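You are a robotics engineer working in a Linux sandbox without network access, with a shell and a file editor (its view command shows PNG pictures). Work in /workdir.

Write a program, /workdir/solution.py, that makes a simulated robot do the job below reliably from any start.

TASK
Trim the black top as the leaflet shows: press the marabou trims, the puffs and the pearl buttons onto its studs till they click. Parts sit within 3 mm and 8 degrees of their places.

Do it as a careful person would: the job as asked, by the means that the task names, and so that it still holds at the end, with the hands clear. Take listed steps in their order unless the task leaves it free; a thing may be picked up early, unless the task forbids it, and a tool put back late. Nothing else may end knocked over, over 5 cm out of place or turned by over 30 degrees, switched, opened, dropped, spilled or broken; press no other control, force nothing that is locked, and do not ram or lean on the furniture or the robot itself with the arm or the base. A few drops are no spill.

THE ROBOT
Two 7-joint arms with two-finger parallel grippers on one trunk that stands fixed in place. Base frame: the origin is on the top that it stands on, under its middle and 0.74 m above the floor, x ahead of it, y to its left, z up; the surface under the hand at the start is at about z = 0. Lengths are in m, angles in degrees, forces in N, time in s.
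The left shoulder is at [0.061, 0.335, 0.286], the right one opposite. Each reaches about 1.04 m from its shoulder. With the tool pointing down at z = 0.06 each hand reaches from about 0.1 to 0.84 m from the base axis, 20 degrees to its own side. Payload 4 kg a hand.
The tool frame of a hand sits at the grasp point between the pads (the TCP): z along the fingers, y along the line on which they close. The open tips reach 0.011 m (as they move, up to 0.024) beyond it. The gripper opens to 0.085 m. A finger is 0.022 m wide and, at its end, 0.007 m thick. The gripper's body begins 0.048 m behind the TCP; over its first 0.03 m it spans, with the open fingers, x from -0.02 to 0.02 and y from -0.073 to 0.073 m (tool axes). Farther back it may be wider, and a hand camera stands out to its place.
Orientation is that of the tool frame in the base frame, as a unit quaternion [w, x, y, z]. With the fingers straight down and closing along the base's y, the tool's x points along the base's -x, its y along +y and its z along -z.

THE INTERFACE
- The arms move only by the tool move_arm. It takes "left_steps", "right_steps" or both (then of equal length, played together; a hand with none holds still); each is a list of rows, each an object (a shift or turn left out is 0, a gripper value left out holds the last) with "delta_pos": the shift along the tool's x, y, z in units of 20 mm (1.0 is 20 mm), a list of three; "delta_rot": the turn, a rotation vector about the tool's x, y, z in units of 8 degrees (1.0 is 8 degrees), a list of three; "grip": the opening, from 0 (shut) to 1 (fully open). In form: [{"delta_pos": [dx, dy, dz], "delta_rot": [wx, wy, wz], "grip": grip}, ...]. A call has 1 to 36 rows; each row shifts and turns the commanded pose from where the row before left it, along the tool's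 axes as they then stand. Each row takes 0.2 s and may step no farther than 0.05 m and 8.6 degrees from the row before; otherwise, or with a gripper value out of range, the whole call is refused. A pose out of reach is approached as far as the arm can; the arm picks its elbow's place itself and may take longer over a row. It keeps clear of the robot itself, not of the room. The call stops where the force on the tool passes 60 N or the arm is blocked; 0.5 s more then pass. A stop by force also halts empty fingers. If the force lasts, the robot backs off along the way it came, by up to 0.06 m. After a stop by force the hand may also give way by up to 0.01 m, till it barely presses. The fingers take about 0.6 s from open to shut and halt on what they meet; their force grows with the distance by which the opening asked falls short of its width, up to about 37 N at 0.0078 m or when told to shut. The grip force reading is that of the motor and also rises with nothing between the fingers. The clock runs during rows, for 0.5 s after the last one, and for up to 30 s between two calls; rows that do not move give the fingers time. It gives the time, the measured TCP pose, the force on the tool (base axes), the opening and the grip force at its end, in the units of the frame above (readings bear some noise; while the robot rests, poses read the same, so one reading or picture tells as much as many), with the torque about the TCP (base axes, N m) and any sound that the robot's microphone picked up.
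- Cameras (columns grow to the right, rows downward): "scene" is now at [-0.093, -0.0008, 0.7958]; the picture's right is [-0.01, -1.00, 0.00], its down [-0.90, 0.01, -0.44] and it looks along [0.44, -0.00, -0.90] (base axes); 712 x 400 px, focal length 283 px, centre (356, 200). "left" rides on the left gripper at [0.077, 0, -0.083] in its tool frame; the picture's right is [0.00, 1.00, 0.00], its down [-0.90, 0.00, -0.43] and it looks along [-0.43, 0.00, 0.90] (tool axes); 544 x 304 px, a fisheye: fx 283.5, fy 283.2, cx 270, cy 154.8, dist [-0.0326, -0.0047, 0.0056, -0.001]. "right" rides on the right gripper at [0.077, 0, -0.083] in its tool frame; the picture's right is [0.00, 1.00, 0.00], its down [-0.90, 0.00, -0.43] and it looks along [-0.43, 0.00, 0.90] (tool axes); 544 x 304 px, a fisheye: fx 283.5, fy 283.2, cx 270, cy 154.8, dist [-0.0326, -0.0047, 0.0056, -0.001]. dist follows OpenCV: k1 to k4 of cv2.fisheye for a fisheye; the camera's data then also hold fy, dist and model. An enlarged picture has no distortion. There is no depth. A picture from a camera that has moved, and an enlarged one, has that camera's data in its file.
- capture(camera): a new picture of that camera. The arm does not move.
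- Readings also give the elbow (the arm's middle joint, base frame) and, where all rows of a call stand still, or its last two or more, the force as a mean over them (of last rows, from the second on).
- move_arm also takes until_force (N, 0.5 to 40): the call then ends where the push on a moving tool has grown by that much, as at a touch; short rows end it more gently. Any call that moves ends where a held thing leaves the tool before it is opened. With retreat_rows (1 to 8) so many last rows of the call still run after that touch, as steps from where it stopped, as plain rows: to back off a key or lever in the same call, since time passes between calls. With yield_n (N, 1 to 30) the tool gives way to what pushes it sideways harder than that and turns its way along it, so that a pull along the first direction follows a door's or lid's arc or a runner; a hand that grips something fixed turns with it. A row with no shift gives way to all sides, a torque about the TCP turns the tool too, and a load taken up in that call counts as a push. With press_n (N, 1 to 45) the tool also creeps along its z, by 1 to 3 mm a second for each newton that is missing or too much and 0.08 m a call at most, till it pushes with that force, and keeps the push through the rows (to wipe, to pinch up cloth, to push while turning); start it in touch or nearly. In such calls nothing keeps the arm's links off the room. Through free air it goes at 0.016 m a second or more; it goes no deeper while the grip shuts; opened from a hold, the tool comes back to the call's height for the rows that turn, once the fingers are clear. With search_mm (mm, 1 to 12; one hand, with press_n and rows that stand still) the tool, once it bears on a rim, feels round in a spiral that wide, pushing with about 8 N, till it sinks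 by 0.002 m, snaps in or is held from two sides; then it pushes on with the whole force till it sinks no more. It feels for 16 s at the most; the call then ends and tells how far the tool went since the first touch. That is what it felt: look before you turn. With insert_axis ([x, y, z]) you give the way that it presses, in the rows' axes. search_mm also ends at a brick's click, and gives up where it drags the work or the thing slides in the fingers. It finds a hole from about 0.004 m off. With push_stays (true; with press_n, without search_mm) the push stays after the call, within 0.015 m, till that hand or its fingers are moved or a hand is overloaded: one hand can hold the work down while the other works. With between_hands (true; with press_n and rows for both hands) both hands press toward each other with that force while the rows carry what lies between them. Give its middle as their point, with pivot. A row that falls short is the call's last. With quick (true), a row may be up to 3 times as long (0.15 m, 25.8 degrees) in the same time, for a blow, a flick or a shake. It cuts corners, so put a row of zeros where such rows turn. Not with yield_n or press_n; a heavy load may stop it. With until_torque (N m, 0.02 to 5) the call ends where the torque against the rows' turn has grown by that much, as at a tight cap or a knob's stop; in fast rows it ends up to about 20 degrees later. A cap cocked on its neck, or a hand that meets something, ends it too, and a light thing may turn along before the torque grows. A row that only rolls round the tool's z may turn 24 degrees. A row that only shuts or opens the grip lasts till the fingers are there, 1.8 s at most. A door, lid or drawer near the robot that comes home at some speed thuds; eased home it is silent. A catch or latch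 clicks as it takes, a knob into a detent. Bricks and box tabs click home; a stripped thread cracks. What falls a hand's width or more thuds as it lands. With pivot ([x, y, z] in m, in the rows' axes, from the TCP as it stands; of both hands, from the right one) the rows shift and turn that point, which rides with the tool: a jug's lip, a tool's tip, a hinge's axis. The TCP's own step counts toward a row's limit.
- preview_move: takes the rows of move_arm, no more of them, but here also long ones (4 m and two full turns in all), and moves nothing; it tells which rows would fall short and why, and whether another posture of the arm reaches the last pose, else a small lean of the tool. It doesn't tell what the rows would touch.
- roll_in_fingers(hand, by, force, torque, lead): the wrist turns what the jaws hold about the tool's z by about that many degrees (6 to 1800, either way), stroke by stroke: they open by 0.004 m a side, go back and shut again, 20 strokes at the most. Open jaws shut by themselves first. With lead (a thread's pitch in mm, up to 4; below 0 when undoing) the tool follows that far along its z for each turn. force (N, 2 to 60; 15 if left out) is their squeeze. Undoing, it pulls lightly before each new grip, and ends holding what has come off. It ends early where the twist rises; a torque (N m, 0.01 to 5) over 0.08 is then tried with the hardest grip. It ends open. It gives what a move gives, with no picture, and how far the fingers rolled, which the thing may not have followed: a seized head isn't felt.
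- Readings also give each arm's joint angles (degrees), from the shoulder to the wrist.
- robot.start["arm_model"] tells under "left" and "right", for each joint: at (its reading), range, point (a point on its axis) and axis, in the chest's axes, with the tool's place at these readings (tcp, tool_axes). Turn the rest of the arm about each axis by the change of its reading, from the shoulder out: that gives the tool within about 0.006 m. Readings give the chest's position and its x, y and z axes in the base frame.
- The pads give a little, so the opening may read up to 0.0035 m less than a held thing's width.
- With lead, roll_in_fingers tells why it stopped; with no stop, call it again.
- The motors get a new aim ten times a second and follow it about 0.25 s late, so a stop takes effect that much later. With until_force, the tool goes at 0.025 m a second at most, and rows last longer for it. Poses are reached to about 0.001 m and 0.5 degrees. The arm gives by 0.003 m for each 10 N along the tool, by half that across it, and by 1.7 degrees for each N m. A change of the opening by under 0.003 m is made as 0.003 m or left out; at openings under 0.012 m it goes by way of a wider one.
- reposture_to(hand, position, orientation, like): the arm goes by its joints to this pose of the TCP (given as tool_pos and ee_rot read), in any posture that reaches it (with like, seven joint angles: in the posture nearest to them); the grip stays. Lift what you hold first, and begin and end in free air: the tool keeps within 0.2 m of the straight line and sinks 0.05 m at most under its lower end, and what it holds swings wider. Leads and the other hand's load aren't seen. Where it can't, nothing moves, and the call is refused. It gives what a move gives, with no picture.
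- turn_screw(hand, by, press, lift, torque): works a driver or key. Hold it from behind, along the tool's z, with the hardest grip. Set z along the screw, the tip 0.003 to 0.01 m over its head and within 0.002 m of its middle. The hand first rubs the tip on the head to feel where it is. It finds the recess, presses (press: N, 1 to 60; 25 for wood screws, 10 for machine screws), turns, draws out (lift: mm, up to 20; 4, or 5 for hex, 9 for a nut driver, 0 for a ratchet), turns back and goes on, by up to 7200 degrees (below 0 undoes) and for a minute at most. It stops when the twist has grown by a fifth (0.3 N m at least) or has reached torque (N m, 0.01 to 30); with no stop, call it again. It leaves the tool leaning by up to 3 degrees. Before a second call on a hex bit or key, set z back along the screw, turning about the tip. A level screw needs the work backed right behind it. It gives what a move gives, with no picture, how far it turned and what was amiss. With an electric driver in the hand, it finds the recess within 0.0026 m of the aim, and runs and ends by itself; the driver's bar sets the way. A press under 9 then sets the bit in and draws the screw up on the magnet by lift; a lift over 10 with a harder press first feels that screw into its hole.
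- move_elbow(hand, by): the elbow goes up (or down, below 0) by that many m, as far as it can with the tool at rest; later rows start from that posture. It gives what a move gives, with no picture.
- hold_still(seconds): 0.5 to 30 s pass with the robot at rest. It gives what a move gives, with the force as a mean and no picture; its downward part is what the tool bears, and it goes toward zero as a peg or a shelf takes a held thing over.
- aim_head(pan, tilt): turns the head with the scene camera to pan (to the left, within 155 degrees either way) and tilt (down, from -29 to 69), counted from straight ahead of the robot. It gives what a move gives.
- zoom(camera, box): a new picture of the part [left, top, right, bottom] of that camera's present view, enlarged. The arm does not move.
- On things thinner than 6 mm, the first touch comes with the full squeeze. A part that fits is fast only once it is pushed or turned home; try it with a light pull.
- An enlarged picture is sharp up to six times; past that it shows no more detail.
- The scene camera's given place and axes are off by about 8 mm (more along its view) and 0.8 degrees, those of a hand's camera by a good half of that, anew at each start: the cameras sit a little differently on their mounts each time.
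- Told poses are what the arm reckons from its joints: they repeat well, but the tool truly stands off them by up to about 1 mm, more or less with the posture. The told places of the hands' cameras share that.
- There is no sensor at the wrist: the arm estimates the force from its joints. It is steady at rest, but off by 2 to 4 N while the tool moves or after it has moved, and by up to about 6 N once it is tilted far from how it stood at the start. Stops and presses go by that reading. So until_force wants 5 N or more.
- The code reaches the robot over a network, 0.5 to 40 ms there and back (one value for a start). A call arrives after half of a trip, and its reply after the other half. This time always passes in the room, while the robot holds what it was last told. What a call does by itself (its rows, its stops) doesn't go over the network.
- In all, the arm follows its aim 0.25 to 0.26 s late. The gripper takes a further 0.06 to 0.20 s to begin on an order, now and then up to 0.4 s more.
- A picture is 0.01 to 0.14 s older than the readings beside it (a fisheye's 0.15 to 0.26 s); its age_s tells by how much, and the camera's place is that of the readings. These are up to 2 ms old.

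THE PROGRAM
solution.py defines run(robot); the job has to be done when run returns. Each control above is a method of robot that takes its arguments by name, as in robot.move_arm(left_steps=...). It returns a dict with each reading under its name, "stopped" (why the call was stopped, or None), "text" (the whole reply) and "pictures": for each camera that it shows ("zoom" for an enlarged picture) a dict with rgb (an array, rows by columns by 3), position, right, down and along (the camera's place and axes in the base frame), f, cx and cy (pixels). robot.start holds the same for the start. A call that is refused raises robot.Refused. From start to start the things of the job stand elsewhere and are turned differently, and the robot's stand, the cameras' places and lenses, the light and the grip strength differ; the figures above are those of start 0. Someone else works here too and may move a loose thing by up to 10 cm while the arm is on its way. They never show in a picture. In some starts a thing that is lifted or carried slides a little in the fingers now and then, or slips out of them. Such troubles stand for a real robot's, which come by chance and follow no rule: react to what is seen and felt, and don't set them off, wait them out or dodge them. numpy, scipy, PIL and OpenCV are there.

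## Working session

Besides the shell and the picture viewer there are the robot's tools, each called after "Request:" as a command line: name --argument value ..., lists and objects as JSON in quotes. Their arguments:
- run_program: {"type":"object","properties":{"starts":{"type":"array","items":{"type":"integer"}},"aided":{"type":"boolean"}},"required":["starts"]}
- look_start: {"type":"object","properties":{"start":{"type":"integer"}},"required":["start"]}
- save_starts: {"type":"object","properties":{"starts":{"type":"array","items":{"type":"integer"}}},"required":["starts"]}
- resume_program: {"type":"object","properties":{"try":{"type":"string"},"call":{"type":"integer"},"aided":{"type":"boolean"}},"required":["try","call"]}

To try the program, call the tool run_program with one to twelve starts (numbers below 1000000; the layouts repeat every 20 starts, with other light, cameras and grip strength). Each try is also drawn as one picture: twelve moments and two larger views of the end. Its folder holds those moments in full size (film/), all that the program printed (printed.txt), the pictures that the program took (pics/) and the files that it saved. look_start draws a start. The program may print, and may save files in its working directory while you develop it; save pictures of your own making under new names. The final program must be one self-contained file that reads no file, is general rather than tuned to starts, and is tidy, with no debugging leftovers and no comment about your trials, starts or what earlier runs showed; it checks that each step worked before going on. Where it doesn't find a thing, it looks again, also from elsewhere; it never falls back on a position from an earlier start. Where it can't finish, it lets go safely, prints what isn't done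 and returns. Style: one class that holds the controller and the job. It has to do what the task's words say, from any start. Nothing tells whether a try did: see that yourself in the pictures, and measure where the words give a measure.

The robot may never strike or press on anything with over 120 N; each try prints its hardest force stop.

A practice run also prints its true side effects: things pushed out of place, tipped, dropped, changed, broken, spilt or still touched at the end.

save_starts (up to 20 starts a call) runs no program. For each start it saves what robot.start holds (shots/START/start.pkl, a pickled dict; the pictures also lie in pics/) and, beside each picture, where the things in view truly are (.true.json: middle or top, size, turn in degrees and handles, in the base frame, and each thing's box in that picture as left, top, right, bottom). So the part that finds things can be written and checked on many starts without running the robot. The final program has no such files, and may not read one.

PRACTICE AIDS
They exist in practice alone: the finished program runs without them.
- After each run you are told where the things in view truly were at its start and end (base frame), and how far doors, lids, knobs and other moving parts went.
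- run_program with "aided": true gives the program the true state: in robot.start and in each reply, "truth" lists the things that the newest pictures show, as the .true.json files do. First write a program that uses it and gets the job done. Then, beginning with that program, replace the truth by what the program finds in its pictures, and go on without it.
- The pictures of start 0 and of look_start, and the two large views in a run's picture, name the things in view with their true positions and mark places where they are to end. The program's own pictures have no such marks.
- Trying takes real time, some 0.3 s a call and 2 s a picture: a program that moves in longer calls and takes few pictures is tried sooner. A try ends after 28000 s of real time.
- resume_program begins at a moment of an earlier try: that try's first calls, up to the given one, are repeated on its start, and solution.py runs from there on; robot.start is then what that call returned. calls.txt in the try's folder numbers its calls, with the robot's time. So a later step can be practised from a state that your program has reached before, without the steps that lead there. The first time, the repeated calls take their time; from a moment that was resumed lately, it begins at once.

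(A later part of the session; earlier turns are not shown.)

Request:
run_program --starts '[0,5,7,11]' --aided true

```text
start 0: the program ran to its end; ended at 1315 s after 775 calls; force stops 0; side effects: none; picture: runs/024_start0/film.png
truly, at the start (base frame, m): marabou trim middle [0.488, 0.183, 0.01], turned -113.0 degrees; marabou trim middle [0.209, 0.356, 0.01], turned -85.0 degrees; marabou trim middle [0.073, 0.143, 0.01], turned -21.0 degrees; marabou trim middle [0.253, -0.394, 0.01], turned -121.0 degrees; marabou trim middle [0.404, -0.474, 0.01], turned -160.0 degrees; marabou trim middle [0.422, -0.353, 0.01], turned 3.0 degrees; marabou puff middle [0.574, 0.28, 0.014], turned 133.0 degrees; marabou puff middle [0.57, 0.178, 0.014], turned -155.0 degrees; pearl button middle [0.354, -0.411, 0.007], turned 139.0 degrees; pearl button middle [0.492, -0.41, 0.007], turned 142.0 degrees; pearl button middle [0.638, -0.393, 0.007], turned -49.0 degrees; trimming leaflet middle [0.594, -0.1, 0.133], turned -90.0 degrees
truly, at the end (base frame, m): marabou trim middle [0.386, 0.283, 0.01], turned -112.0 degrees; marabou trim middle [0.308, -0.581, 0.01], turned -84.0 degrees; marabou trim middle [0.073, 0.143, 0.01], turned -21.0 degrees; marabou trim middle [0.332, -0.474, 0.01], turned 104.0 degrees; marabou trim middle [0.194, -0.579, 0.01], turned -175.0 degrees; marabou trim middle [0.434, -0.581, 0.01], turned 4.0 degrees; marabou puff middle [0.574, 0.28, 0.014], turned 133.0 degrees; marabou puff middle [0.57, 0.178, 0.014], turned -155.0 degrees; pearl button middle [0.343, -0.367, 0.007], turned 128.0 degrees; pearl button middle [0.492, -0.41, 0.007], turned 142.0 degrees; pearl button middle [0.638, -0.393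, 0.007], turned -49.0 degrees
. ] F [-0.3, 0.9, -0.9]
[1313.8 s] TOP 19.0
DONE
================================================================================================================================================================================================================================================================================================================================================================================================================================================================================================================================================================================================================================================================================================================================================================================================================================================================================================================================================================================================================================================================================================================================================================================================================================================================================================================================================================================================================================================================================================================================================================================================================================================================================================================================================================================================================================================================================================================================================================================================================================================================================================================================================================================================================================================================================================================================================================================================================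==================================================================================================================================

start 5: the program ran to its end; ended at 768 s after 417 calls; force stops 0; side effects: none; picture: runs/024_start5/film.png
truly, at the start (base frame, m): marabou trim middle [0.427, 0.262, 0.01], turned -153.0 degrees; marabou trim middle [0.405, 0.33, 0.01], turned -2.0 degrees; marabou trim middle [0.359, 0.152, 0.01], turned -167.0 degrees; marabou trim middle [0.173, -0.405, 0.01], turned 117.0 degrees; marabou trim middle [0.536, -0.532, 0.01], turned 148.0 degrees; marabou trim middle [0.366, -0.405, 0.01], turned 157.0 degrees; marabou puff middle [0.575, 0.227, 0.014], turned -117.0 degrees; marabou puff middle [0.133, 0.138, 0.014], turned 167.0 degrees; pearl button middle [0.479, -0.358, 0.007], turned -105.0 degrees; pearl button middle [0.534, -0.444, 0.007], turned -26.0 degrees; pearl button middle [0.244, -0.502, 0.007], turned 168.0 degrees; trimming leaflet middle [0.598, -0.102, 0.133], turned -91.0 degrees
truly, at the end (base frame, m): marabou trim middle [0.5, -0.527, 0.01], turned 119.0 degrees; marabou trim middle [0.405, 0.33, 0.01], turned -2.0 degrees; marabou trim middle [0.345, 0.213, 0.01], turned -167.0 degrees; marabou trim middle [0.335, -0.41, 0.01], turned 156.0 degrees; marabou trim middle [0.535, -0.544, 0.01], turned 120.0 degrees; marabou trim middle [0.389, -0.345, 0.01], turned 157.0 degrees; marabou puff middle [0.575, 0.227, 0.014], turned -117.0 degrees; marabou puff middle [0.133, 0.138, 0.014], turned 167.0 degrees; pearl button middle [0.479, -0.358, 0.007], turned -105.0 degrees; pearl button middle [0.534, -0.444, 0.007], turned -26.0 degrees; pearl button middle [0.244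, -0.502, 0.007], turned 168.0 degrees; trimming leaflet middle [0.598, -0.102, 0.133], turned -91.0 degrees
0.1] F [-0.8, 0.0, 0.4]
[ 766.9 s] TOP 19.1
DONE
==================================================================================================================================================================================================================================================================================================================================================================================================================================================================================================================================================================================================================================================================================================================================================================================================================================================================================================================================================================================================================================================================================================================================================================================================================================================================================================================================================================================================================================================================================================================================================================================================================================================================================================================================================================================================================================================================================================================================================================================================================================================================================================================================================================================================================================================================================================================================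================================================================================================================================================================================================================

start 7: the program ran to its end; ended at 720 s after 423 calls; force stops 0; side effects: none; picture: runs/024_start7/film.png
truly, at the start (base frame, m): marabou trim middle [0.237, 0.399, 0.01], turned -175.0 degrees; marabou trim middle [0.539, 0.43, 0.01], turned 62.0 degrees; marabou trim middle [0.51, 0.303, 0.01], turned -76.0 degrees; marabou trim middle [0.19, -0.423, 0.01], turned 125.0 degrees; marabou trim middle [0.546, -0.342, 0.01], turned 96.0 degrees; marabou trim middle [0.194, -0.306, 0.01], turned -143.0 degrees; marabou puff middle [0.349, 0.347, 0.014], turned 47.0 degrees; marabou puff middle [0.331, 0.273, 0.014], turned -75.0 degrees; pearl button middle [0.303, -0.308, 0.007], turned 137.0 degrees; pearl button middle [0.409, -0.356, 0.007], turned -45.0 degrees; pearl button middle [0.346, -0.304, 0.007], turned -97.0 degrees; trimming leaflet middle [0.541, -0.007, 0.133], turned -91.0 degrees
truly, at the end (base frame, m): marabou trim middle [0.237, 0.399, 0.01], turned -175.0 degrees; marabou trim middle [0.366, -0.406, 0.01], turned -28.0 degrees; marabou trim middle [0.51, 0.303, 0.01], turned -76.0 degrees; marabou trim middle [0.19, -0.423, 0.01], turned 125.0 degrees; marabou trim middle [0.546, -0.342, 0.01], turned 96.0 degrees; marabou trim middle [0.32, 0.484, 0.01], turned -97.0 degrees; marabou puff middle [0.349, 0.347, 0.014], turned 47.0 degrees; marabou puff middle [0.331, 0.273, 0.014], turned -75.0 degrees; pearl button middle [0.303, -0.308, 0.007], turned 137.0 degrees; pearl button middle [0.409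, -0.356, 0.007], turned -45.0 degrees; pearl button middle [0.346, -0.304, 0.007], turned -97.0 degrees
0. ] F [-1.6, 0.2, 1.6]
[ 719.1 s] TOP 19.0
DONE
======================================================================================================================================================================================================================================================================================================================================================================================================================================================================================================================================================================================================================================================================================================================================================================================================================================================================================================================================================================================================================================================================================================================================================================================================================================================================================================================================================================================================================================================================================================================================================================================================================================================================================================================================================================================================================================================================================================================================================================================================================================================================================================================================================================================================================================================================================================================================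============================================================================================================================================================================================================

start 11: the program ran to its end; ended at 721 s after 432 calls; force stops 0; side effects: none; picture: runs/024_start11/film.png
truly, at the start (base frame, m): marabou trim middle [0.202, 0.428, 0.01], turned 2.0 degrees; marabou trim middle [0.405, 0.44, 0.01], turned 45.0 degrees; marabou trim middle [0.41, 0.301, 0.01], turned -157.0 degrees; marabou trim middle [0.416, -0.403, 0.01], turned 66.0 degrees; marabou trim middle [0.291, -0.337, 0.01], turned -88.0 degrees; marabou trim middle [0.627, -0.249, 0.01], turned 169.0 degrees; marabou puff middle [0.292, 0.247, 0.014], turned -57.0 degrees; marabou puff middle [0.155, 0.266, 0.014], turned 31.0 degrees; pearl button middle [0.572, -0.355, 0.007], turned 118.0 degrees; pearl button middle [0.511, -0.279, 0.007], turned 101.0 degrees; pearl button middle [0.595, -0.298, 0.007], turned -117.0 degrees; trimming leaflet middle [0.639, 0.0, 0.133], turned -91.0 degrees
truly, at the end (base frame, m): marabou trim middle [0.202, 0.428, 0.01], turned 2.0 degrees; marabou trim middle [0.405, 0.44, 0.01], turned 45.0 degrees; marabou trim middle [0.428, 0.405, 0.012], turned -154.0 degrees; marabou trim middle [0.505, -0.267, 0.01], turned -23.0 degrees; marabou trim middle [0.363, -0.256, 0.01], turned 2.0 degrees; marabou trim middle [0.627, -0.249, 0.01], turned 169.0 degrees; marabou puff middle [0.292, 0.247, 0.014], turned -57.0 degrees; marabou puff middle [0.155, 0.266, 0.014], turned 31.0 degrees; pearl button middle [0.572, -0.355, 0.007], turned 118.0 degrees; pearl button middle [0.523, -0.252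, 0.007], turned 103.0 degrees; pearl button middle [0.595, -0.298, 0.007], turned -117.0 degrees; trimming leaflet middle [0.639, 0.0, 0.133], turned -91.0 degrees
10. ] F [0.9, 1.1, 0.9]
[ 720.4 s] TOP 19.0
DONE
==========================================================================================================================================================================================================================================================================================================================================================================================================================================================================================================================================================================================================================================================================================================================================================================================================================================================================================================================================================================================================================================================================================================================================================================================================================================================================================================================================================================================================================================================================================================================================================================================================================================================================================================================================================================================================================================================================================================================================================================================================================================================================================================================================================================================================================================================================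========================================================================================================================================================================================================================================================================
```

```bash
cd /workdir; for s in 0 5 7 11; do echo "== $s"; grep -vE "touch|truth|ends|====|fitted" runs/024_start$s/printed.txt | sed 's/np.float64//g' | cut -c1-170; done
```

```text
== 0
[  77.8 s] plan: #15 white trim [0.4906 0.1836 0.    ] yaw 68 tilt 0.0 -> [0.4368 0.2597 0.    ] spot left [0. 0.] along 0.000 keep 0.02
[  97.3 s] SIGHT #15 [0.4879 0.1836 0.    ] yaw 67 moved [-3.  0.  0.] true [([0.488, 0.183, 0.01], -113.0, 0)]
[ 119.0 s] SIGHT #17 [0.436 0.26  0.   ] yaw 68 moved [-1.  0.  0.] true [([0.437, 0.26, 0.01], -112.0, 0)]
TOPPLED
[ 141.1 s] SIGHT #18 [0.4095 0.2714 0.    ] yaw 67 moved [-27.  12.   0.] true [([0.411, 0.27, 0.01], -112.0, 180)]
[ 147.7 s] TOP 14.6
[ 154.5 s] TOP 14.5
[ 160.1 s] SIGHT #19 [0.4111 0.2709 0.    ] yaw 67 moved [ 8. -3.  0.] true []
[ 166.8 s] TOP 14.4
[ 173.7 s] TOP 14.6
[ 179.3 s] SIGHT #20 [0.412  0.2705 0.    ] yaw 68 moved [ 7. -3.  0.] true [([0.413, 0.27, 0.01], -112.0, 180)]
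[ 185.8 s] TOP 14.5
[ 192.5 s] TOP 14.5
[ 198.4 s] SIGHT #21 [0.4122 0.2703 0.    ] yaw 68 moved [ 7. -3.  0.] true [([0.413, 0.27, 0.01], -112.0, 180)]
[ 205.1 s] TOP 14.5
[ 212.0 s] TOP 14.5
[ 216.6 s] the white trim won't roll upright
[ 220.0 s] SIGHT #22 [0.4122 0.2702 0.    ] yaw 68 moved [ 7. -3.  0.] true [([0.413, 0.269, 0.01], -112.0, 180)]
[ 226.7 s] TOP 14.5
[ 233.8 s] TOP 14.7
[ 239.4 s] SIGHT #23 [0.4131 0.2706 0.    ] yaw 67 moved [ 7. -2.  0.] true [([0.414, 0.27, 0.01], -112.0, 180)]
[ 246.0 s] TOP 14.6
[ 252.7 s] TOP 14.4
[ 258.3 s] SIGHT #24 [0.4135 0.2707 0.    ] yaw 68 moved [ 7. -3.  0.] true [([0.414, 0.27, 0.01], -112.0, 180)]
[ 265.0 s] TOP 14.4
[ 271.8 s] TOP 14.6
[ 277.6 s] SIGHT #25 [0.4142 0.2708 0.    ] yaw 68 moved [ 7. -3.  0.] true []
[ 284.4 s] TOP 14.6
[ 291.1 s] TOP 14.6
[ 295.9 s] the white trim won't roll upright
[ 299.2 s] SIGHT #26 [0.415  0.2711 0.    ] yaw 68 moved [ 7. -2.  0.] true [([0.416, 0.27, 0.01], -112.0, 180)]
[ 305.7 s] TOP 14.5
[ 312.4 s] TOP 14.4
[ 318.3 s] SIGHT #27 [0.4153 0.2709 0.    ] yaw 68 moved [ 7. -3.  0.] true [([0.416, 0.27, 0.01], -112.0, 180)]
[ 325.1 s] TOP 14.4
[ 331.9 s] TOP 14.6
[ 337.5 s] SIGHT #28 [0.416  0.2711 0.    ] yaw 67 moved [ 7. -3.  0.] true [([0.417, 0.27, 0.01], -112.0, 180)]
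[ 344.1 s] TOP 14.4
[ 351.2 s] TOP 14.4
[ 356.8 s] SIGHT #29 [0.416  0.2706 0.    ] yaw 68 moved [ 7. -3.  0.] true [([0.417, 0.27, 0.01], -112.0, 180)]
[ 363.2 s] TOP 14.4
[ 370.1 s] TOP 14.4
[ 375.5 s] the white trim won't roll upright
[ 379.6 s] SIGHT #30 [0.4168 0.2701 0.    ] yaw 68 moved [ 7. -3.  0.] true [([0.417, 0.269, 0.01], -112.0, 180)]
[ 386.4 s] TOP 14.5
[ 393.2 s] TOP 14.5
[ 399.0 s] SIGHT #31 [0.417  0.2698 0.    ] yaw 68 moved [ 7. -3.  0.] true []
[ 405.8 s] TOP 14.4
[ 412.6 s] TOP 14.5
[ 418.2 s] SIGHT #32 [0.417  0.2696 0.    ] yaw 68 moved [ 6. -3.  0.] true [([0.418, 0.269, 0.01], -112.0, 180)]
[ 425.2 s] TOP 14.4
[ 431.8 s] TOP 14.6
[ 437.7 s] SIGHT #33 [0.4173 0.2695 0.    ] yaw 68 moved [ 7. -3.  0.] true []
[ 444.5 s] TOP 14.6
[ 451.4 s] TOP 14.3
[ 456.0 s] the white trim won't roll upright
[ 459.4 s] SIGHT #34 [0.4178 0.2699 0.    ] yaw 67 moved [ 7. -2.  0.] true []
[ 466.1 s] TOP 14.4
[ 473.0 s] TOP 14.4
[ 478.6 s] SIGHT #35 [0.4182 0.27   0.    ] yaw 68 moved [ 7. -3.  0.] true [([0.419, 0.269, 0.01], -112.0, 180)]
[ 485.4 s] TOP 14.5
[ 492.3 s] TOP 14.6
[ 498.0 s] SIGHT #36 [0.418  0.2694 0.    ] yaw 68 moved [ 6. -3.  0.] true [([0.419, 0.269, 0.01], -112.0, 180)]
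[ 505.1 s] TOP 14.4
[ 512.0 s] TOP 14.3
[ 517.8 s] SIGHT #37 [0.4182 0.2693 0.    ] yaw 68 moved [ 7. -3.  0.] true [([0.419, 0.269, 0.01], -112.0, 180)]
[ 525.7 s] TOP 14.4
[ 533.5 s] TOP 14.6
[ 538.1 s] the white trim won't roll upright
[ 541.5 s] SIGHT #38 [0.4184 0.2697 0.    ] yaw 67 moved [ 7. -2.  0.] true [([0.419, 0.269, 0.01], -112.0, 180)]
[ 548.4 s] TOP 14.4
[ 555.3 s] TOP 14.4
[ 560.9 s] SIGHT #39 [0.4192 0.2705 0.    ] yaw 68 moved [ 7. -2.  0.] true []
[ 567.6 s] TOP 14.6
[ 574.4 s] TOP 14.5
[ 580.0 s] SIGHT #40 [0.4195 0.2712 0.    ] yaw 68 moved [ 7. -2.  0.] true [([0.42, 0.27, 0.01], -112.0, 180)]
[ 587.0 s] TOP 14.6
[ 594.0 s] TOP 14.5
[ 599.7 s] SIGHT #41 [0.4117 0.2734 0.    ] yaw 69 moved [-1. -0.  0.] true [([0.413, 0.273, 0.01], -112.0, 135)]
[ 605.2 s] TOP 21.3
[ 612.2 s] the white trim won't roll upright
[ 612.2 s] plan: #42 white trim [0.21   0.3567 0.    ] yaw 95 tilt 0.0 -> [ 0.3151 -0.5801  0.    ] spot right [-10.   0.] along 0.044 keep 0.02
[ 638.6 s] SIGHT #42 [0.2083 0.3562 0.    ] yaw 94 moved [-2. -1.  0.] true [([0.209, 0.356, 0.01], -85.0, 0)]
[ 675.5 s] SIGHT #44 [ 0.3104 -0.5825  0.    ] yaw 95 moved [-5. -2.  0.] true [([0.313, -0.581, 0.01], -85.0, 0)]
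TOPPLED
[ 708.7 s] SIGHT #45 [ 0.2844 -0.5845  0.    ] yaw 96 moved [-27.  -2.   0.] true [([0.285, -0.584, 0.01], -85.0, 180)]
[ 715.4 s] TOP 14.7
[ 722.5 s] TOP 14.6
[ 728.1 s] SIGHT #46 [ 0.2768 -0.5849  0.    ] yaw 95 moved [-1.  0.  0.] true [([0.277, -0.584, 0.01], -85.0, 135)]
[ 734.3 s] TOP 21.6
[ 742.5 s] SIGHT #47 [ 0.2458 -0.5877  0.    ] yaw 96 moved [-11.  -1.   0.] true [([0.246, -0.587, 0.01], -85.0, 0)]
[ 749.2 s] TOP 18.8
[ 761.4 s] SIGHT #48 [0.3855 0.2842 0.    ] yaw 68 moved [-8.  3.  0.] true [([0.386, 0.284, 0.01], -112.0, 0)]
[ 767.3 s] TOP 18.7
DONE
[ 776.0 s] SIGHT #49 [ 0.246  -0.5878  0.    ] yaw 96 moved [ 0. -0.  0.] true [([0.246, -0.587, 0.01], -85.0, 0)]
TOPPLED
[ 801.0 s] SIGHT #50 [ 0.27   -0.5851  0.    ] yaw 276 moved [24.  3.  0.] true [([0.272, -0.585, 0.01], -84.0, 180)]
[ 807.8 s] TOP 14.5
[ 814.7 s] TOP 14.7
[ 820.4 s] SIGHT #51 [ 0.277  -0.5842  0.    ] yaw 276 moved [0. 0. 0.] true [([0.279, -0.584, 0.01], -84.0, 135)]
[ 825.9 s] TOP 21.7
[ 834.1 s] SIGHT #52 [ 0.3061 -0.5818  0.    ] yaw 275 moved [9. 0. 0.] true [([0.308, -0.581, 0.01], -84.0, 0)]
[ 840.1 s] TOP 18.7
DONE
[ 846.4 s] SIGHT #53 [ 0.4034 -0.4744  0.    ] yaw 20 moved [-0.  1.  0.] true [([0.404, -0.474, 0.01], -160.0, 0)]
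TOPPLED
[ 869.9 s] SIGHT #54 [ 0.3941 -0.4505  0.    ] yaw 20 moved [-10.  23.   0.] true []
[ 876.6 s] TOP 14.7
[ 883.6 s] TOP 14.7
[ 889.3 s] SIGHT #55 [ 0.3912 -0.443   0.    ] yaw 20 moved [-1.  1.  0.] true [([0.392, -0.443, 0.01], -160.0, 135)]
[ 894.6 s] TOP 21.7
[ 902.6 s] SIGHT #56 [ 0.3838 -0.42    0.    ] yaw 21 moved [-1.  4.  0.] true [([0.385, -0.419, 0.012], -159.0, 22)]
[ 907.9 s] TOP 22.1
[ 916.0 s] SIGHT #57 [ 0.3745 -0.4013  0.    ] yaw 14 moved [-2.  0.  0.] true [([0.375, -0.401, 0.012], -167.0, 18)]
[ 922.1 s] TOP 21.9
[ 929.3 s] the black trim won't roll upright
[ 941.5 s] the black trim isn't seen where it lay
DONE
[ 941.5 s] plan: #59 black trim [ 0.2511 -0.3944  0.    ] yaw 59 tilt 0.0 -> [ 0.3953 -0.4603  0.    ] spot right [-17.   0.] along 0.045 keep 0.02
[ 951.7 s] SIGHT #59 [ 0.2525 -0.394   0.    ] yaw 59 moved [1. 0. 0.] true [([0.253, -0.394, 0.01], -121.0, 0)]
[ 981.1 s] SIGHT #61 [ 0.3948 -0.4603  0.    ] yaw 104 moved [-1. -0.  0.] true [([0.395, -0.461, 0.01], 104.0, 0)]
TOPPLED
[1013.7 s] SIGHT #62 [ 0.3952 -0.4602  0.    ] yaw 104 moved [0. 0. 0.] true [([0.394, -0.461, 0.012], 104.0, 54)]
[1018.9 s] TOP 22.8
[1027.7 s] SIGHT #63 [ 0.3703 -0.4675  0.    ] yaw 104 moved [-5. -2.  0.] true [([0.37, -0.467, 0.01], 104.0, 180)]
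[1035.2 s] TOP 14.8
[1043.3 s] TOP 14.8
[1049.1 s] SIGHT #64 [ 0.3708 -0.4667  0.    ] yaw 104 moved [7. 2. 0.] true [([0.371, -0.467, 0.01], 104.0, 180)]
[1055.6 s] TOP 14.7
[1062.6 s] TOP 14.7
[1069.0 s] SIGHT #65 [ 0.3629 -0.469   0.    ] yaw 104 moved [-1. -1.  0.] true [([0.363, -0.468, 0.01], 104.0, 135)]
[1074.6 s] TOP 21.6
[1081.7 s] the black trim won't roll upright
[1093.9 s] SIGHT #66 [ 0.3322 -0.4759  0.    ] yaw 104 moved [-11.  -2.   0.] true [([0.333, -0.476, 0.01], 104.0, 0)]
[1099.7 s] TOP 18.7
DONE
[1100.8 s] plan: #67 black trim [ 0.3322 -0.4759  0.    ] yaw 104 tilt 0 -> [ 0.3953 -0.4603  0.    ] spot right [0. 0.] along 0.000 keep 0.02
[1109.9 s] SIGHT #67 [ 0.3323 -0.4766  0.    ] yaw 104 moved [ 0. -1.  0.] true [([0.333, -0.476, 0.01], 104.0, 0)]
[1138.1 s] SIGHT #69 [ 0.3945 -0.4594  0.    ] yaw 104 moved [-1.  1.  0.] true [([0.395, -0.46, 0.01], 104.0, 0)]
TOPPLED
[1169.9 s] SIGHT #70 [ 0.3694 -0.4666  0.    ] yaw 104 moved [-25.  -7.   0.] true [([0.369, -0.466, 0.01], 104.0, 180)]
[1176.7 s] TOP 14.7
[1183.6 s] TOP 14.5
[1189.2 s] SIGHT #71 [ 0.3698 -0.4657  0.    ] yaw 104 moved [7. 3. 0.] true [([0.37, -0.466, 0.01], 104.0, 180)]
[1196.1 s] TOP 14.7
[1202.8 s] TOP 14.7
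[1208.5 s] SIGHT #72 [ 0.3619 -0.4673  0.    ] yaw 104 moved [-1.  0.  0.] true [([0.362, -0.467, 0.01], 104.0, 135)]
[1213.9 s] TOP 21.7
[1222.0 s] SIGHT #73 [ 0.332  -0.4749  0.    ] yaw 104 moved [-11.  -3.   0.] true [([0.333, -0.474, 0.01], 104.0, 0)]
[1227.7 s] TOP 18.8
[1228.8 s] plan: #74 black trim [ 0.364  -0.3697  0.    ] yaw 29 tilt None -> [ 0.4351 -0.5803  0.    ] spot right [0. 0.] along 0.000 keep 0.02
[1241.3 s] the black trim isn't seen where it lay
[1241.3 s] plan: #75 black trim [ 0.4222 -0.3531  0.    ] yaw 3 tilt None -> [ 0.4351 -0.5803  0.    ] spot right [0. 0.] along 0.025 keep 0.02
[1246.2 s] SIGHT #75 [ 0.4224 -0.3526  0.    ] yaw 4 moved [0. 1. 0.] true [([0.422, -0.353, 0.01], 3.0, 0)]
[1262.2 s] plan: #76 black trim [ 0.3716 -0.3848  0.    ] yaw 5 tilt None -> [ 0.1951 -0.5798  0.    ] spot right [0. 0.] along 0.000 keep 0.02
[1267.0 s] SIGHT #76 [ 0.3705 -0.3861  0.    ] yaw 6 moved [-1. -1.  0.] true [([0.371, -0.386, 0.01], -174.0, 0)]
[1289.8 s] SIGHT #77 [ 0.434  -0.5811  0.    ] yaw 4 moved [-1. -1.  0.] true [([0.434, -0.581, 0.01], 4.0, 0)]
[1296.0 s] TOP 18.9
[1307.9 s] SIGHT #78 [ 0.1942 -0.5801  0.    ] yaw 4 moved [-1. -0.  0.] true [([0.195, -0.58, 0.01], -175.0, 0)]
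[1313.8 s] TOP 19.0
DONE
== 5
[  77.3 s] plan: #15 white trim [0.4294 0.2618 0.    ] yaw 27 tilt 0.0 -> [ 0.3975 -0.5804  0.    ] spot right [-17.   0.] along 0.045 keep 0.02
[ 102.8 s] SIGHT #15 [0.4272 0.2629 0.    ] yaw 27 moved [-2.  1.  0.] true [([0.427, 0.262, 0.01], -153.0, 0)]
[ 146.4 s] SIGHT #17 [ 0.3942 -0.5799  0.    ] yaw 117 moved [-3.  0.  0.] true [([0.394, -0.58, 0.01], 116.0, 0)]
TOPPLED
[ 172.3 s] SIGHT #18 [ 0.3918 -0.5798  0.    ] yaw 296 moved [-2.  1.  0.] true [([0.395, -0.579, 0.012], 117.0, 54)]
[ 177.3 s] TOP 23.0
[ 185.5 s] SIGHT #19 [ 0.417  -0.5681  0.    ] yaw 296 moved [7. 3. 0.] true [([0.418, -0.568, 0.01], 117.0, 180)]
[ 192.2 s] TOP 14.5
[ 199.3 s] TOP 14.7
[ 205.0 s] SIGHT #20 [ 0.4228 -0.5642  0.    ] yaw 296 moved [-0.  1.  0.] true [([0.424, -0.564, 0.01], 117.0, 135)]
[ 210.2 s] TOP 21.7
[ 218.3 s] SIGHT #21 [ 0.4363 -0.5577  0.    ] yaw 296 moved [-5. -2.  0.] true [([0.438, -0.557, 0.012], 117.0, 54)]
[ 223.7 s] TOP 22.6
[ 230.9 s] the white trim won't roll upright
[ 233.4 s] SIGHT #22 [ 0.4478 -0.5518  0.    ] yaw 296 moved [-6. -3.  0.] true [([0.449, -0.552, 0.01], 117.0, 0)]
[ 239.4 s] TOP 18.8
DONE
[ 246.7 s] SIGHT #23 [ 0.4495 -0.5521  0.    ] yaw 297 moved [ 2. -0.  0.] true [([0.449, -0.552, 0.01], 117.0, 0)]
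TOPPLED
[ 269.1 s] SIGHT #24 [ 0.4713 -0.54    0.    ] yaw 297 moved [21. 12.  0.] true []
[ 275.9 s] TOP 14.6
[ 283.2 s] TOP 14.7
[ 288.9 s] SIGHT #25 [ 0.4705 -0.5403  0.    ] yaw 297 moved [-7. -4.  0.] true [([0.472, -0.54, 0.01], 117.0, 180)]
[ 295.8 s] TOP 14.6
[ 308.7 s] TOP 14.4
[ 314.4 s] SIGHT #26 [ 0.4679 -0.5428  0.    ] yaw 297 moved [-9. -6.  0.] true []
[ 321.4 s] TOP 14.7
[ 328.6 s] TOP 14.7
[ 334.2 s] SIGHT #27 [ 0.4753 -0.5385  0.    ] yaw 297 moved [1. 1. 0.] true [([0.476, -0.539, 0.01], 117.0, 135)]
[ 339.7 s] TOP 21.6
[ 346.8 s] the white trim won't roll upright
[ 358.1 s] SIGHT #28 [ 0.4967 -0.528   0.    ] yaw 297 moved [4. 2. 0.] true [([0.495, -0.529, 0.012], 117.0, 32)]
[ 365.5 s] TOP 18.8
DONE
[ 379.9 s] SIGHT #29 [0.3613 0.1507 0.    ] yaw 13 moved [-0. -1.  0.] true [([0.359, 0.152, 0.01], -167.0, 0)]
TOPPLED
[ 402.3 s] SIGHT #30 [0.3551 0.1741 0.    ] yaw 13 moved [-6. 23.  0.] true [([0.353, 0.176, 0.01], -167.0, 180)]
[ 409.4 s] TOP 14.2
[ 416.4 s] TOP 14.2
[ 422.1 s] SIGHT #31 [0.3525 0.1821 0.    ] yaw 12 moved [-1.  1.  0.] true [([0.351, 0.184, 0.01], -167.0, 135)]
[ 427.5 s] TOP 21.3
[ 435.6 s] SIGHT #32 [0.3463 0.2116 0.    ] yaw 13 moved [-2. 10.  0.] true [([0.345, 0.213, 0.01], -167.0, 0)]
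[ 441.5 s] TOP 18.7
[ 442.6 s] plan: #33 white trim [0.361  0.1511 0.    ] yaw 12 tilt None -> [ 0.3175 -0.5004  0.    ] spot right [0. 0.] along 0.000 keep 0.02
[ 461.5 s] the white trim isn't seen where it lay
[ 461.5 s] plan: #34 white trim [0.361  0.1511 0.    ] yaw 12 tilt None -> [ 0.3175 -0.5004  0.    ] spot right [0. 0.] along 0.000 keep 0.02
[ 474.2 s] the white trim isn't seen where it lay
[ 474.2 s] plan: #35 white trim [0.361  0.1511 0.    ] yaw 12 tilt None -> [ 0.3175 -0.5004  0.    ] spot right [0. 0.] along 0.025 keep 0.02
[ 486.2 s] the white trim isn't seen where it lay
[ 486.2 s] plan: #36 white trim [0.361  0.1511 0.    ] yaw 12 tilt None -> [ 0.3175 -0.5004  0.    ] spot right [0. 0.] along 0.025 keep 0.02
[ 498.7 s] the white trim isn't seen where it lay
[ 498.7 s] plan: #37 white trim [0.361  0.1511 0.    ] yaw 12 tilt None -> [ 0.3175 -0.5004  0.    ] spot right [0. 0.] along -0.025 keep 0.02
[ 510.8 s] the white trim isn't seen where it lay
[ 524.1 s] SIGHT #38 [ 0.3666 -0.4046  0.    ] yaw 157 moved [-0.  1.  0.] true [([0.366, -0.405, 0.01], 157.0, 0)]
TOPPLED
[ 548.5 s] SIGHT #39 [ 0.3663 -0.4046  0.    ] yaw 337 moved [-0.  1.  0.] true [([0.367, -0.404, 0.012], 157.0, 55)]
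[ 553.7 s] TOP 22.9
[ 561.7 s] SIGHT #40 [ 0.3764 -0.3805  0.    ] yaw 337 moved [2. 6. 0.] true [([0.376, -0.381, 0.01], 157.0, 180)]
[ 568.5 s] TOP 14.5
[ 575.2 s] TOP 14.8
[ 581.0 s] SIGHT #41 [ 0.3778 -0.3729  0.    ] yaw 337 moved [-1.  1.  0.] true [([0.378, -0.374, 0.01], 157.0, 135)]
[ 586.4 s] TOP 21.7
[ 594.6 s] SIGHT #42 [ 0.3902 -0.3446  0.    ] yaw 337 moved [ 5. 10.  0.] true [([0.39, -0.345, 0.01], 157.0, 0)]
[ 600.5 s] TOP 18.8
DONE
[ 601.6 s] plan: #43 black trim [ 0.1692 -0.4073  0.    ] yaw 110 tilt 0.0 -> [ 0.3175 -0.4604  0.    ] spot right [-17.   0.] along 0.045 keep 0.02
[ 615.7 s] SIGHT #43 [ 0.1733 -0.4048  0.    ] yaw 117 moved [4. 3. 0.] true [([0.173, -0.405, 0.01], 117.0, 0)]
[ 637.0 s] SIGHT #45 [ 0.3171 -0.4594  0.    ] yaw 156 moved [-0.  1.  0.] true [([0.316, -0.46, 0.01], 155.0, 0)]
TOPPLED
[ 661.4 s] SIGHT #46 [ 0.3274 -0.4347  0.    ] yaw 336 moved [10. 25.  0.] true [([0.327, -0.435, 0.01], 156.0, 180)]
[ 668.2 s] TOP 14.6
[ 675.1 s] TOP 14.7
[ 680.9 s] SIGHT #47 [ 0.3293 -0.4269  0.    ] yaw 336 moved [-1.  1.  0.] true [([0.329, -0.428, 0.01], 156.0, 135)]
[ 686.1 s] TOP 22.0
[ 694.1 s] SIGHT #48 [ 0.3417 -0.4005  0.    ] yaw 336 moved [4. 8. 0.] true [([0.341, -0.401, 0.01], 156.0, 0)]
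[ 700.1 s] TOP 19.0
DONE
[ 706.9 s] SIGHT #49 [ 0.3414 -0.4012  0.    ] yaw 336 moved [-0. -1.  0.] true [([0.341, -0.401, 0.01], 156.0, 0)]
TOPPLED
[ 728.2 s] SIGHT #50 [ 0.3516 -0.3764  0.    ] yaw 336 moved [10. 24.  0.] true []
[ 735.0 s] TOP 14.7
[ 741.7 s] TOP 14.5
[ 747.3 s] SIGHT #51 [ 0.3474 -0.3841  0.    ] yaw 336 moved [-1. -1.  0.] true [([0.347, -0.384, 0.01], 156.0, 135)]
[ 752.6 s] TOP 21.7
[ 760.6 s] SIGHT #52 [ 0.3354 -0.4102  0.    ] yaw 336 moved [-4. -8.  0.] true [([0.336, -0.41, 0.01], 156.0, 0)]
[ 766.9 s] TOP 19.1
DONE
== 7
[  76.5 s] plan: #15 white trim [0.5409 0.4316 0.    ] yaw 63 tilt 0.0 -> [ 0.3481 -0.4394  0.    ] spot left [-10.  14.] along 0.026 keep 0.02
[  91.1 s] SIGHT #15 [0.539  0.4314 0.    ] yaw 63 moved [-2. -0.  0.] true [([0.539, 0.43, 0.01], 62.0, 0)]
[ 140.2 s] SIGHT #17 [ 0.3497 -0.4411  0.    ] yaw 152 moved [ 2. -2.  0.] true [([0.349, -0.441, 0.01], -29.0, 0)]
TOPPLED
[ 166.3 s] SIGHT #18 [ 0.3614 -0.4196  0.    ] yaw 332 moved [12. 22.  0.] true [([0.362, -0.419, 0.01], -28.0, 180)]
[ 173.1 s] TOP 14.4
[ 181.2 s] TOP 14.5
[ 186.9 s] SIGHT #19 [ 0.3595 -0.421   0.    ] yaw 332 moved [-5. -8.  0.] true []
[ 193.8 s] TOP 14.5
[ 200.6 s] TOP 14.5
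[ 206.2 s] SIGHT #20 [ 0.362  -0.4133  0.    ] yaw 331 moved [-1.  2.  0.] true [([0.363, -0.412, 0.01], -29.0, 135)]
[ 211.6 s] TOP 21.5
[ 219.6 s] SIGHT #21 [ 0.3764 -0.3893  0.    ] yaw 331 moved [5. 6. 0.] true [([0.376, -0.388, 0.01], -29.0, 0)]
[ 225.3 s] TOP 18.7
DONE
[ 232.2 s] SIGHT #22 [ 0.3764 -0.3884  0.    ] yaw 332 moved [-0.  1.  0.] true [([0.376, -0.388, 0.01], -29.0, 0)]
TOPPLED
[ 254.5 s] SIGHT #23 [ 0.3774 -0.3858  0.    ] yaw 332 moved [1. 3. 0.] true [([0.377, -0.386, 0.012], -29.0, 54)]
[ 260.6 s] TOP 22.9
[ 269.4 s] SIGHT #24 [ 0.3711 -0.398   0.    ] yaw 332 moved [3. 5. 0.] true [([0.371, -0.398, 0.01], -29.0, 0)]
[ 275.4 s] TOP 18.7
DONE
[ 285.7 s] SIGHT #25 [ 0.3708 -0.3976  0.    ] yaw 332 moved [-0.  0.  0.] true [([0.37, -0.397, 0.01], -29.0, 0)]
TOPPLED
[ 307.5 s] SIGHT #26 [ 0.3832 -0.3739  0.    ] yaw 332 moved [13. 24.  0.] true [([0.383, -0.375, 0.01], -28.0, 180)]
[ 314.2 s] TOP 14.5
[ 321.0 s] TOP 14.4
[ 326.6 s] SIGHT #27 [ 0.3791 -0.3812  0.    ] yaw 332 moved [-1. -1.  0.] true [([0.379, -0.381, 0.01], -28.0, 135)]
[ 331.8 s] TOP 21.4
[ 339.8 s] SIGHT #28 [ 0.3668 -0.4066  0.    ] yaw 333 moved [-3. -8.  0.] true [([0.366, -0.406, 0.01], -28.0, 0)]
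[ 345.6 s] TOP 18.8
DONE
[ 346.7 s] plan: #29 black trim [ 0.1949 -0.3059  0.    ] yaw 37 tilt 0.0 -> [0.3862 0.4807 0.    ] spot left [0. 0.] along 0.025 keep 0.02
[ 368.2 s] SIGHT #29 [ 0.1955 -0.3047  0.    ] yaw 37 moved [1. 1. 0.] true [([0.194, -0.306, 0.01], -143.0, 0)]
[ 397.0 s] SIGHT #31 [0.3885 0.4809 0.    ] yaw 82 moved [2. 0. 0.] true [([0.388, 0.478, 0.01], -98.0, 0)]
TOPPLED
[ 420.4 s] SIGHT #32 [0.3621 0.4834 0.    ] yaw 82 moved [-26.   2.   0.] true [([0.362, 0.482, 0.01], -98.0, 180)]
[ 427.4 s] TOP 14.7
[ 434.1 s] TOP 14.5
[ 439.8 s] SIGHT #33 [0.3539 0.4848 0.    ] yaw 82 moved [-1.  0.  0.] true [([0.354, 0.483, 0.01], -98.0, 135)]
[ 445.1 s] TOP 21.9
[ 453.1 s] SIGHT #34 [0.324  0.4899 0.    ] yaw 82 moved [-10.   2.   0.] true [([0.324, 0.488, 0.01], -98.0, 0)]
[ 458.9 s] TOP 18.8
DONE
[ 460.0 s] plan: #35 black trim [0.324  0.4899 0.    ] yaw 82 tilt 0 -> [0.3862 0.4807 0.    ] spot left [0. 0.] along 0.000 keep 0.02
[ 468.5 s] SIGHT #35 [0.3241 0.4906 0.    ] yaw 82 moved [0. 1. 0.] true [([0.324, 0.488, 0.01], -98.0, 0)]
[ 490.0 s] SIGHT #37 [0.387  0.4809 0.    ] yaw 82 moved [1. 0. 0.] true [([0.386, 0.478, 0.01], -98.0, 0)]
TOPPLED
[ 513.1 s] SIGHT #38 [0.3606 0.4841 0.    ] yaw 82 moved [-25.   3.   0.] true [([0.36, 0.482, 0.01], -98.0, 180)]
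[ 519.8 s] TOP 14.6
[ 526.4 s] TOP 14.6
[ 532.0 s] SIGHT #39 [0.3609 0.4833 0.    ] yaw 82 moved [ 7. -2.  0.] true []
[ 539.0 s] TOP 14.5
[ 545.6 s] TOP 14.6
[ 551.2 s] SIGHT #40 [0.3609 0.4832 0.    ] yaw 82 moved [ 7. -1.  0.] true [([0.36, 0.481, 0.01], -98.0, 180)]
[ 558.0 s] TOP 14.9
[ 564.8 s] TOP 14.7
[ 570.4 s] SIGHT #41 [0.3524 0.4841 0.    ] yaw 82 moved [-2. -0.  0.] true [([0.352, 0.482, 0.01], -98.0, 135)]
[ 575.9 s] TOP 21.7
[ 582.9 s] the black trim won't roll upright
[ 586.2 s] SIGHT #42 [0.3233 0.489  0.    ] yaw 82 moved [-9.  2.  0.] true [([0.323, 0.487, 0.01], -98.0, 0)]
[ 591.8 s] TOP 18.8
DONE
[ 592.9 s] plan: #43 black trim [0.3233 0.489  0.    ] yaw 82 tilt 0 -> [0.3862 0.4807 0.    ] spot left [0. 0.] along 0.000 keep 0.02
[ 601.5 s] SIGHT #43 [0.3225 0.4896 0.    ] yaw 82 moved [-1.  1.  0.] true [([0.323, 0.487, 0.01], -98.0, 0)]
[ 622.4 s] SIGHT #45 [0.3859 0.4792 0.    ] yaw 83 moved [-0. -1.  0.] true [([0.385, 0.477, 0.01], -97.0, 0)]
TOPPLED
[ 645.2 s] SIGHT #46 [0.3596 0.4817 0.    ] yaw 83 moved [-26.   3.   0.] true []
[ 651.9 s] TOP 14.6
[ 658.8 s] TOP 14.5
[ 664.5 s] SIGHT #47 [0.3509 0.4821 0.    ] yaw 83 moved [-2. -0.  0.] true [([0.351, 0.48, 0.01], -97.0, 135)]
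[ 670.2 s] TOP 21.9
[ 678.4 s] SIGHT #48 [0.3579 0.4821 0.    ] yaw 82 moved [27. -3.  0.] true []
[ 685.0 s] TOP 14.5
[ 692.0 s] TOP 14.8
[ 697.6 s] SIGHT #49 [0.3484 0.483  0.    ] yaw 83 moved [-3. -0.  0.] true [([0.349, 0.481, 0.01], -97.0, 135)]
[ 702.9 s] TOP 21.7
[ 709.9 s] the black trim won't roll upright
[ 713.2 s] SIGHT #50 [0.3205 0.4864 0.    ] yaw 83 moved [-8.  1.  0.] true [([0.32, 0.485, 0.01], -97.0, 0)]
[ 719.1 s] TOP 19.0
DONE
== 11
[  84.7 s] SIGHT #15 [0.4113 0.3012 0.    ] yaw 24 moved [-1. -1.  0.] true [([0.41, 0.301, 0.01], -157.0, 0)]
STOP the fingers didn't get the white trim
[ 104.2 s] SIGHT #20 [0.4497 0.3628 0.    ] yaw 26 moved [-1. -1.  0.] true [([0.448, 0.362, 0.01], -155.0, 0)]
TOPPLED
[ 124.8 s] SIGHT #21 [0.4375 0.3884 0.    ] yaw 26 moved [-13.  25.   0.] true [([0.437, 0.386, 0.01], -154.0, 180)]
[ 131.3 s] TOP 14.9
[ 138.0 s] TOP 14.9
[ 143.7 s] SIGHT #22 [0.44 0.38 0.  ] yaw 26 moved [-0. -2.  0.] true [([0.439, 0.379, 0.01], -154.0, 135)]
[ 149.0 s] TOP 21.7
[ 157.0 s] SIGHT #23 [0.4532 0.3534 0.    ] yaw 26 moved [ 4. -9.  0.] true [([0.452, 0.353, 0.01], -154.0, 0)]
[ 162.7 s] TOP 18.8
DONE
[ 173.2 s] SIGHT #24 [0.4536 0.3533 0.    ] yaw 26 moved [ 0. -0.  0.] true [([0.452, 0.353, 0.01], -154.0, 0)]
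TOPPLED
[ 199.5 s] SIGHT #25 [0.4426 0.3765 0.    ] yaw 26 moved [-11.  24.   0.] true []
[ 206.2 s] TOP 15.0
[ 213.2 s] TOP 14.9
[ 218.8 s] SIGHT #26 [0.4382 0.3832 0.    ] yaw 26 moved [-1.  0.  0.] true [([0.437, 0.384, 0.01], -154.0, 135)]
[ 224.0 s] TOP 21.7
[ 232.0 s] SIGHT #27 [0.4431 0.3778 0.    ] yaw 26 moved [ 14. -23.   0.] true [([0.441, 0.379, 0.01], -154.0, 180)]
[ 238.6 s] TOP 14.8
[ 245.2 s] TOP 14.8
[ 250.8 s] SIGHT #28 [0.4377 0.386  0.    ] yaw 26 moved [-2.  2.  0.] true [([0.436, 0.386, 0.01], -154.0, 135)]
[ 256.1 s] TOP 21.9
[ 263.2 s] the white trim won't roll upright
[ 275.2 s] the white trim isn't seen where it lay
DONE
[ 275.2 s] plan: #30 black trim [ 0.4156 -0.4027  0.    ] yaw 66 tilt 0.0 -> [ 0.447  -0.3995  0.    ] spot right [0. 0.] along 0.000 keep 0.02
[ 291.3 s] SIGHT #30 [ 0.415  -0.4014  0.    ] yaw 66 moved [-1.  1.  0.] true [([0.416, -0.403, 0.01], 66.0, 0)]
[ 315.6 s] SIGHT #32 [ 0.4452 -0.3985  0.    ] yaw 156 moved [-2.  1.  0.] true [([0.445, -0.399, 0.01], -24.0, 0)]
TOPPLED
[ 340.7 s] SIGHT #33 [ 0.4556 -0.3731  0.    ] yaw 335 moved [10. 26.  0.] true [([0.456, -0.374, 0.01], -24.0, 180)]
[ 347.7 s] TOP 14.6
[ 354.9 s] TOP 14.7
[ 360.5 s] SIGHT #34 [ 0.4548 -0.3745  0.    ] yaw 336 moved [-4. -8.  0.] true [([0.456, -0.375, 0.01], -24.0, 180)]
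[ 367.1 s] TOP 14.7
[ 373.7 s] TOP 14.8
[ 379.3 s] SIGHT #35 [ 0.4552 -0.3748  0.    ] yaw 336 moved [-3. -7.  0.] true [([0.456, -0.375, 0.01], -25.0, 180)]
[ 386.1 s] TOP 14.6
[ 392.8 s] TOP 14.8
[ 398.7 s] SIGHT #36 [ 0.4546 -0.3745  0.    ] yaw 336 moved [-3. -6.  0.] true [([0.455, -0.375, 0.01], -25.0, 180)]
[ 405.2 s] TOP 14.8
[ 412.4 s] TOP 14.7
[ 417.0 s] the black trim won't roll upright
[ 420.5 s] SIGHT #37 [ 0.4551 -0.3752  0.    ] yaw 336 moved [-2. -7.  0.] true [([0.456, -0.376, 0.01], -25.0, 180)]
[ 427.1 s] TOP 14.9
[ 433.9 s] TOP 14.8
[ 439.5 s] SIGHT #38 [ 0.4575 -0.3683  0.    ] yaw 336 moved [-0.  1.  0.] true [([0.458, -0.369, 0.01], -25.0, 135)]
[ 444.6 s] TOP 21.8
[ 452.6 s] SIGHT #39 [ 0.4697 -0.3418  0.    ] yaw 335 moved [4. 8. 0.] true [([0.47, -0.343, 0.01], -25.0, 0)]
[ 458.5 s] TOP 18.8
DONE
[ 466.3 s] SIGHT #40 [ 0.4703 -0.3427  0.    ] yaw 336 moved [ 1. -1.  0.] true [([0.47, -0.343, 0.01], -25.0, 0)]
TOPPLED
[ 491.5 s] SIGHT #41 [ 0.4802 -0.3185  0.    ] yaw 335 moved [10. 24.  0.] true []
[ 498.2 s] TOP 14.7
[ 505.6 s] TOP 14.9
[ 511.2 s] SIGHT #42 [ 0.4796 -0.3189  0.    ] yaw 336 moved [-4. -7.  0.] true []
[ 518.0 s] TOP 14.6
[ 524.9 s] TOP 14.8
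[ 530.7 s] SIGHT #43 [ 0.4832 -0.3107  0.    ] yaw 336 moved [1. 2. 0.] true [([0.484, -0.312, 0.01], -24.0, 135)]
[ 536.1 s] TOP 21.3
[ 544.2 s] SIGHT #44 [ 0.4922 -0.2907  0.    ] yaw 335 moved [1. 2. 0.] true [([0.493, -0.292, 0.012], -25.0, 23), ([0.511, -0.279, 0.007], 101.0, 0)]
[ 549.4 s] TOP 22.1
[ 556.4 s] the black trim won't roll upright
[ 568.6 s] SIGHT #45 [ 0.5042 -0.2674  0.    ] yaw 337 moved [4. 5. 0.] true [([0.504, -0.269, 0.011], -23.0, 17), ([0.522, -0.254, 0.007], 103.0, 0)]
[ 574.0 s] TOP 21.4
[ 582.1 s] SIGHT #46 [ 0.5046 -0.2667  0.    ] yaw 336 moved [ 8. 19.  0.] true [([0.505, -0.267, 0.01], -24.0, 0), ([0.523, -0.252, 0.007], 103.0, 0)]
[ 588.4 s] TOP 19.0
DONE
[ 589.5 s] plan: #47 black trim [ 0.2916 -0.3367  0.    ] yaw 92 tilt 0.0 -> [ 0.367  -0.3195  0.    ] spot left [0. 0.] along 0.000 keep 0.02
[ 608.6 s] SIGHT #47 [ 0.2941 -0.3376  0.    ] yaw 92 moved [ 3. -1.  0.] true [([0.291, -0.337, 0.01], -88.0, 0)]
[ 641.7 s] SIGHT #49 [ 0.3653 -0.3191  0.    ] yaw 182 moved [-2.  0.  0.] true [([0.365, -0.32, 0.01], 2.0, 0)]
TOPPLED
[ 668.2 s] SIGHT #50 [ 0.3648 -0.3193  0.    ] yaw 362 moved [-1.  1.  0.] true [([0.365, -0.318, 0.012], 2.0, 54)]
[ 673.2 s] TOP 22.9
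[ 681.2 s] SIGHT #51 [ 0.3635 -0.293   0.    ] yaw 362 moved [-1.  6.  0.] true [([0.364, -0.293, 0.01], 2.0, 180)]
[ 687.8 s] TOP 14.7
[ 695.8 s] TOP 14.7
[ 701.4 s] SIGHT #52 [ 0.3638 -0.2849  0.    ] yaw 362 moved [1. 1. 0.] true [([0.364, -0.286, 0.01], 2.0, 135)]
[ 706.4 s] TOP 21.7
[ 714.4 s] SIGHT #53 [ 0.3627 -0.2542  0.    ] yaw 362 moved [-0. 11.  0.] true [([0.363, -0.255, 0.01], 2.0, 0)]
[ 720.4 s] TOP 19.0
DONE
```

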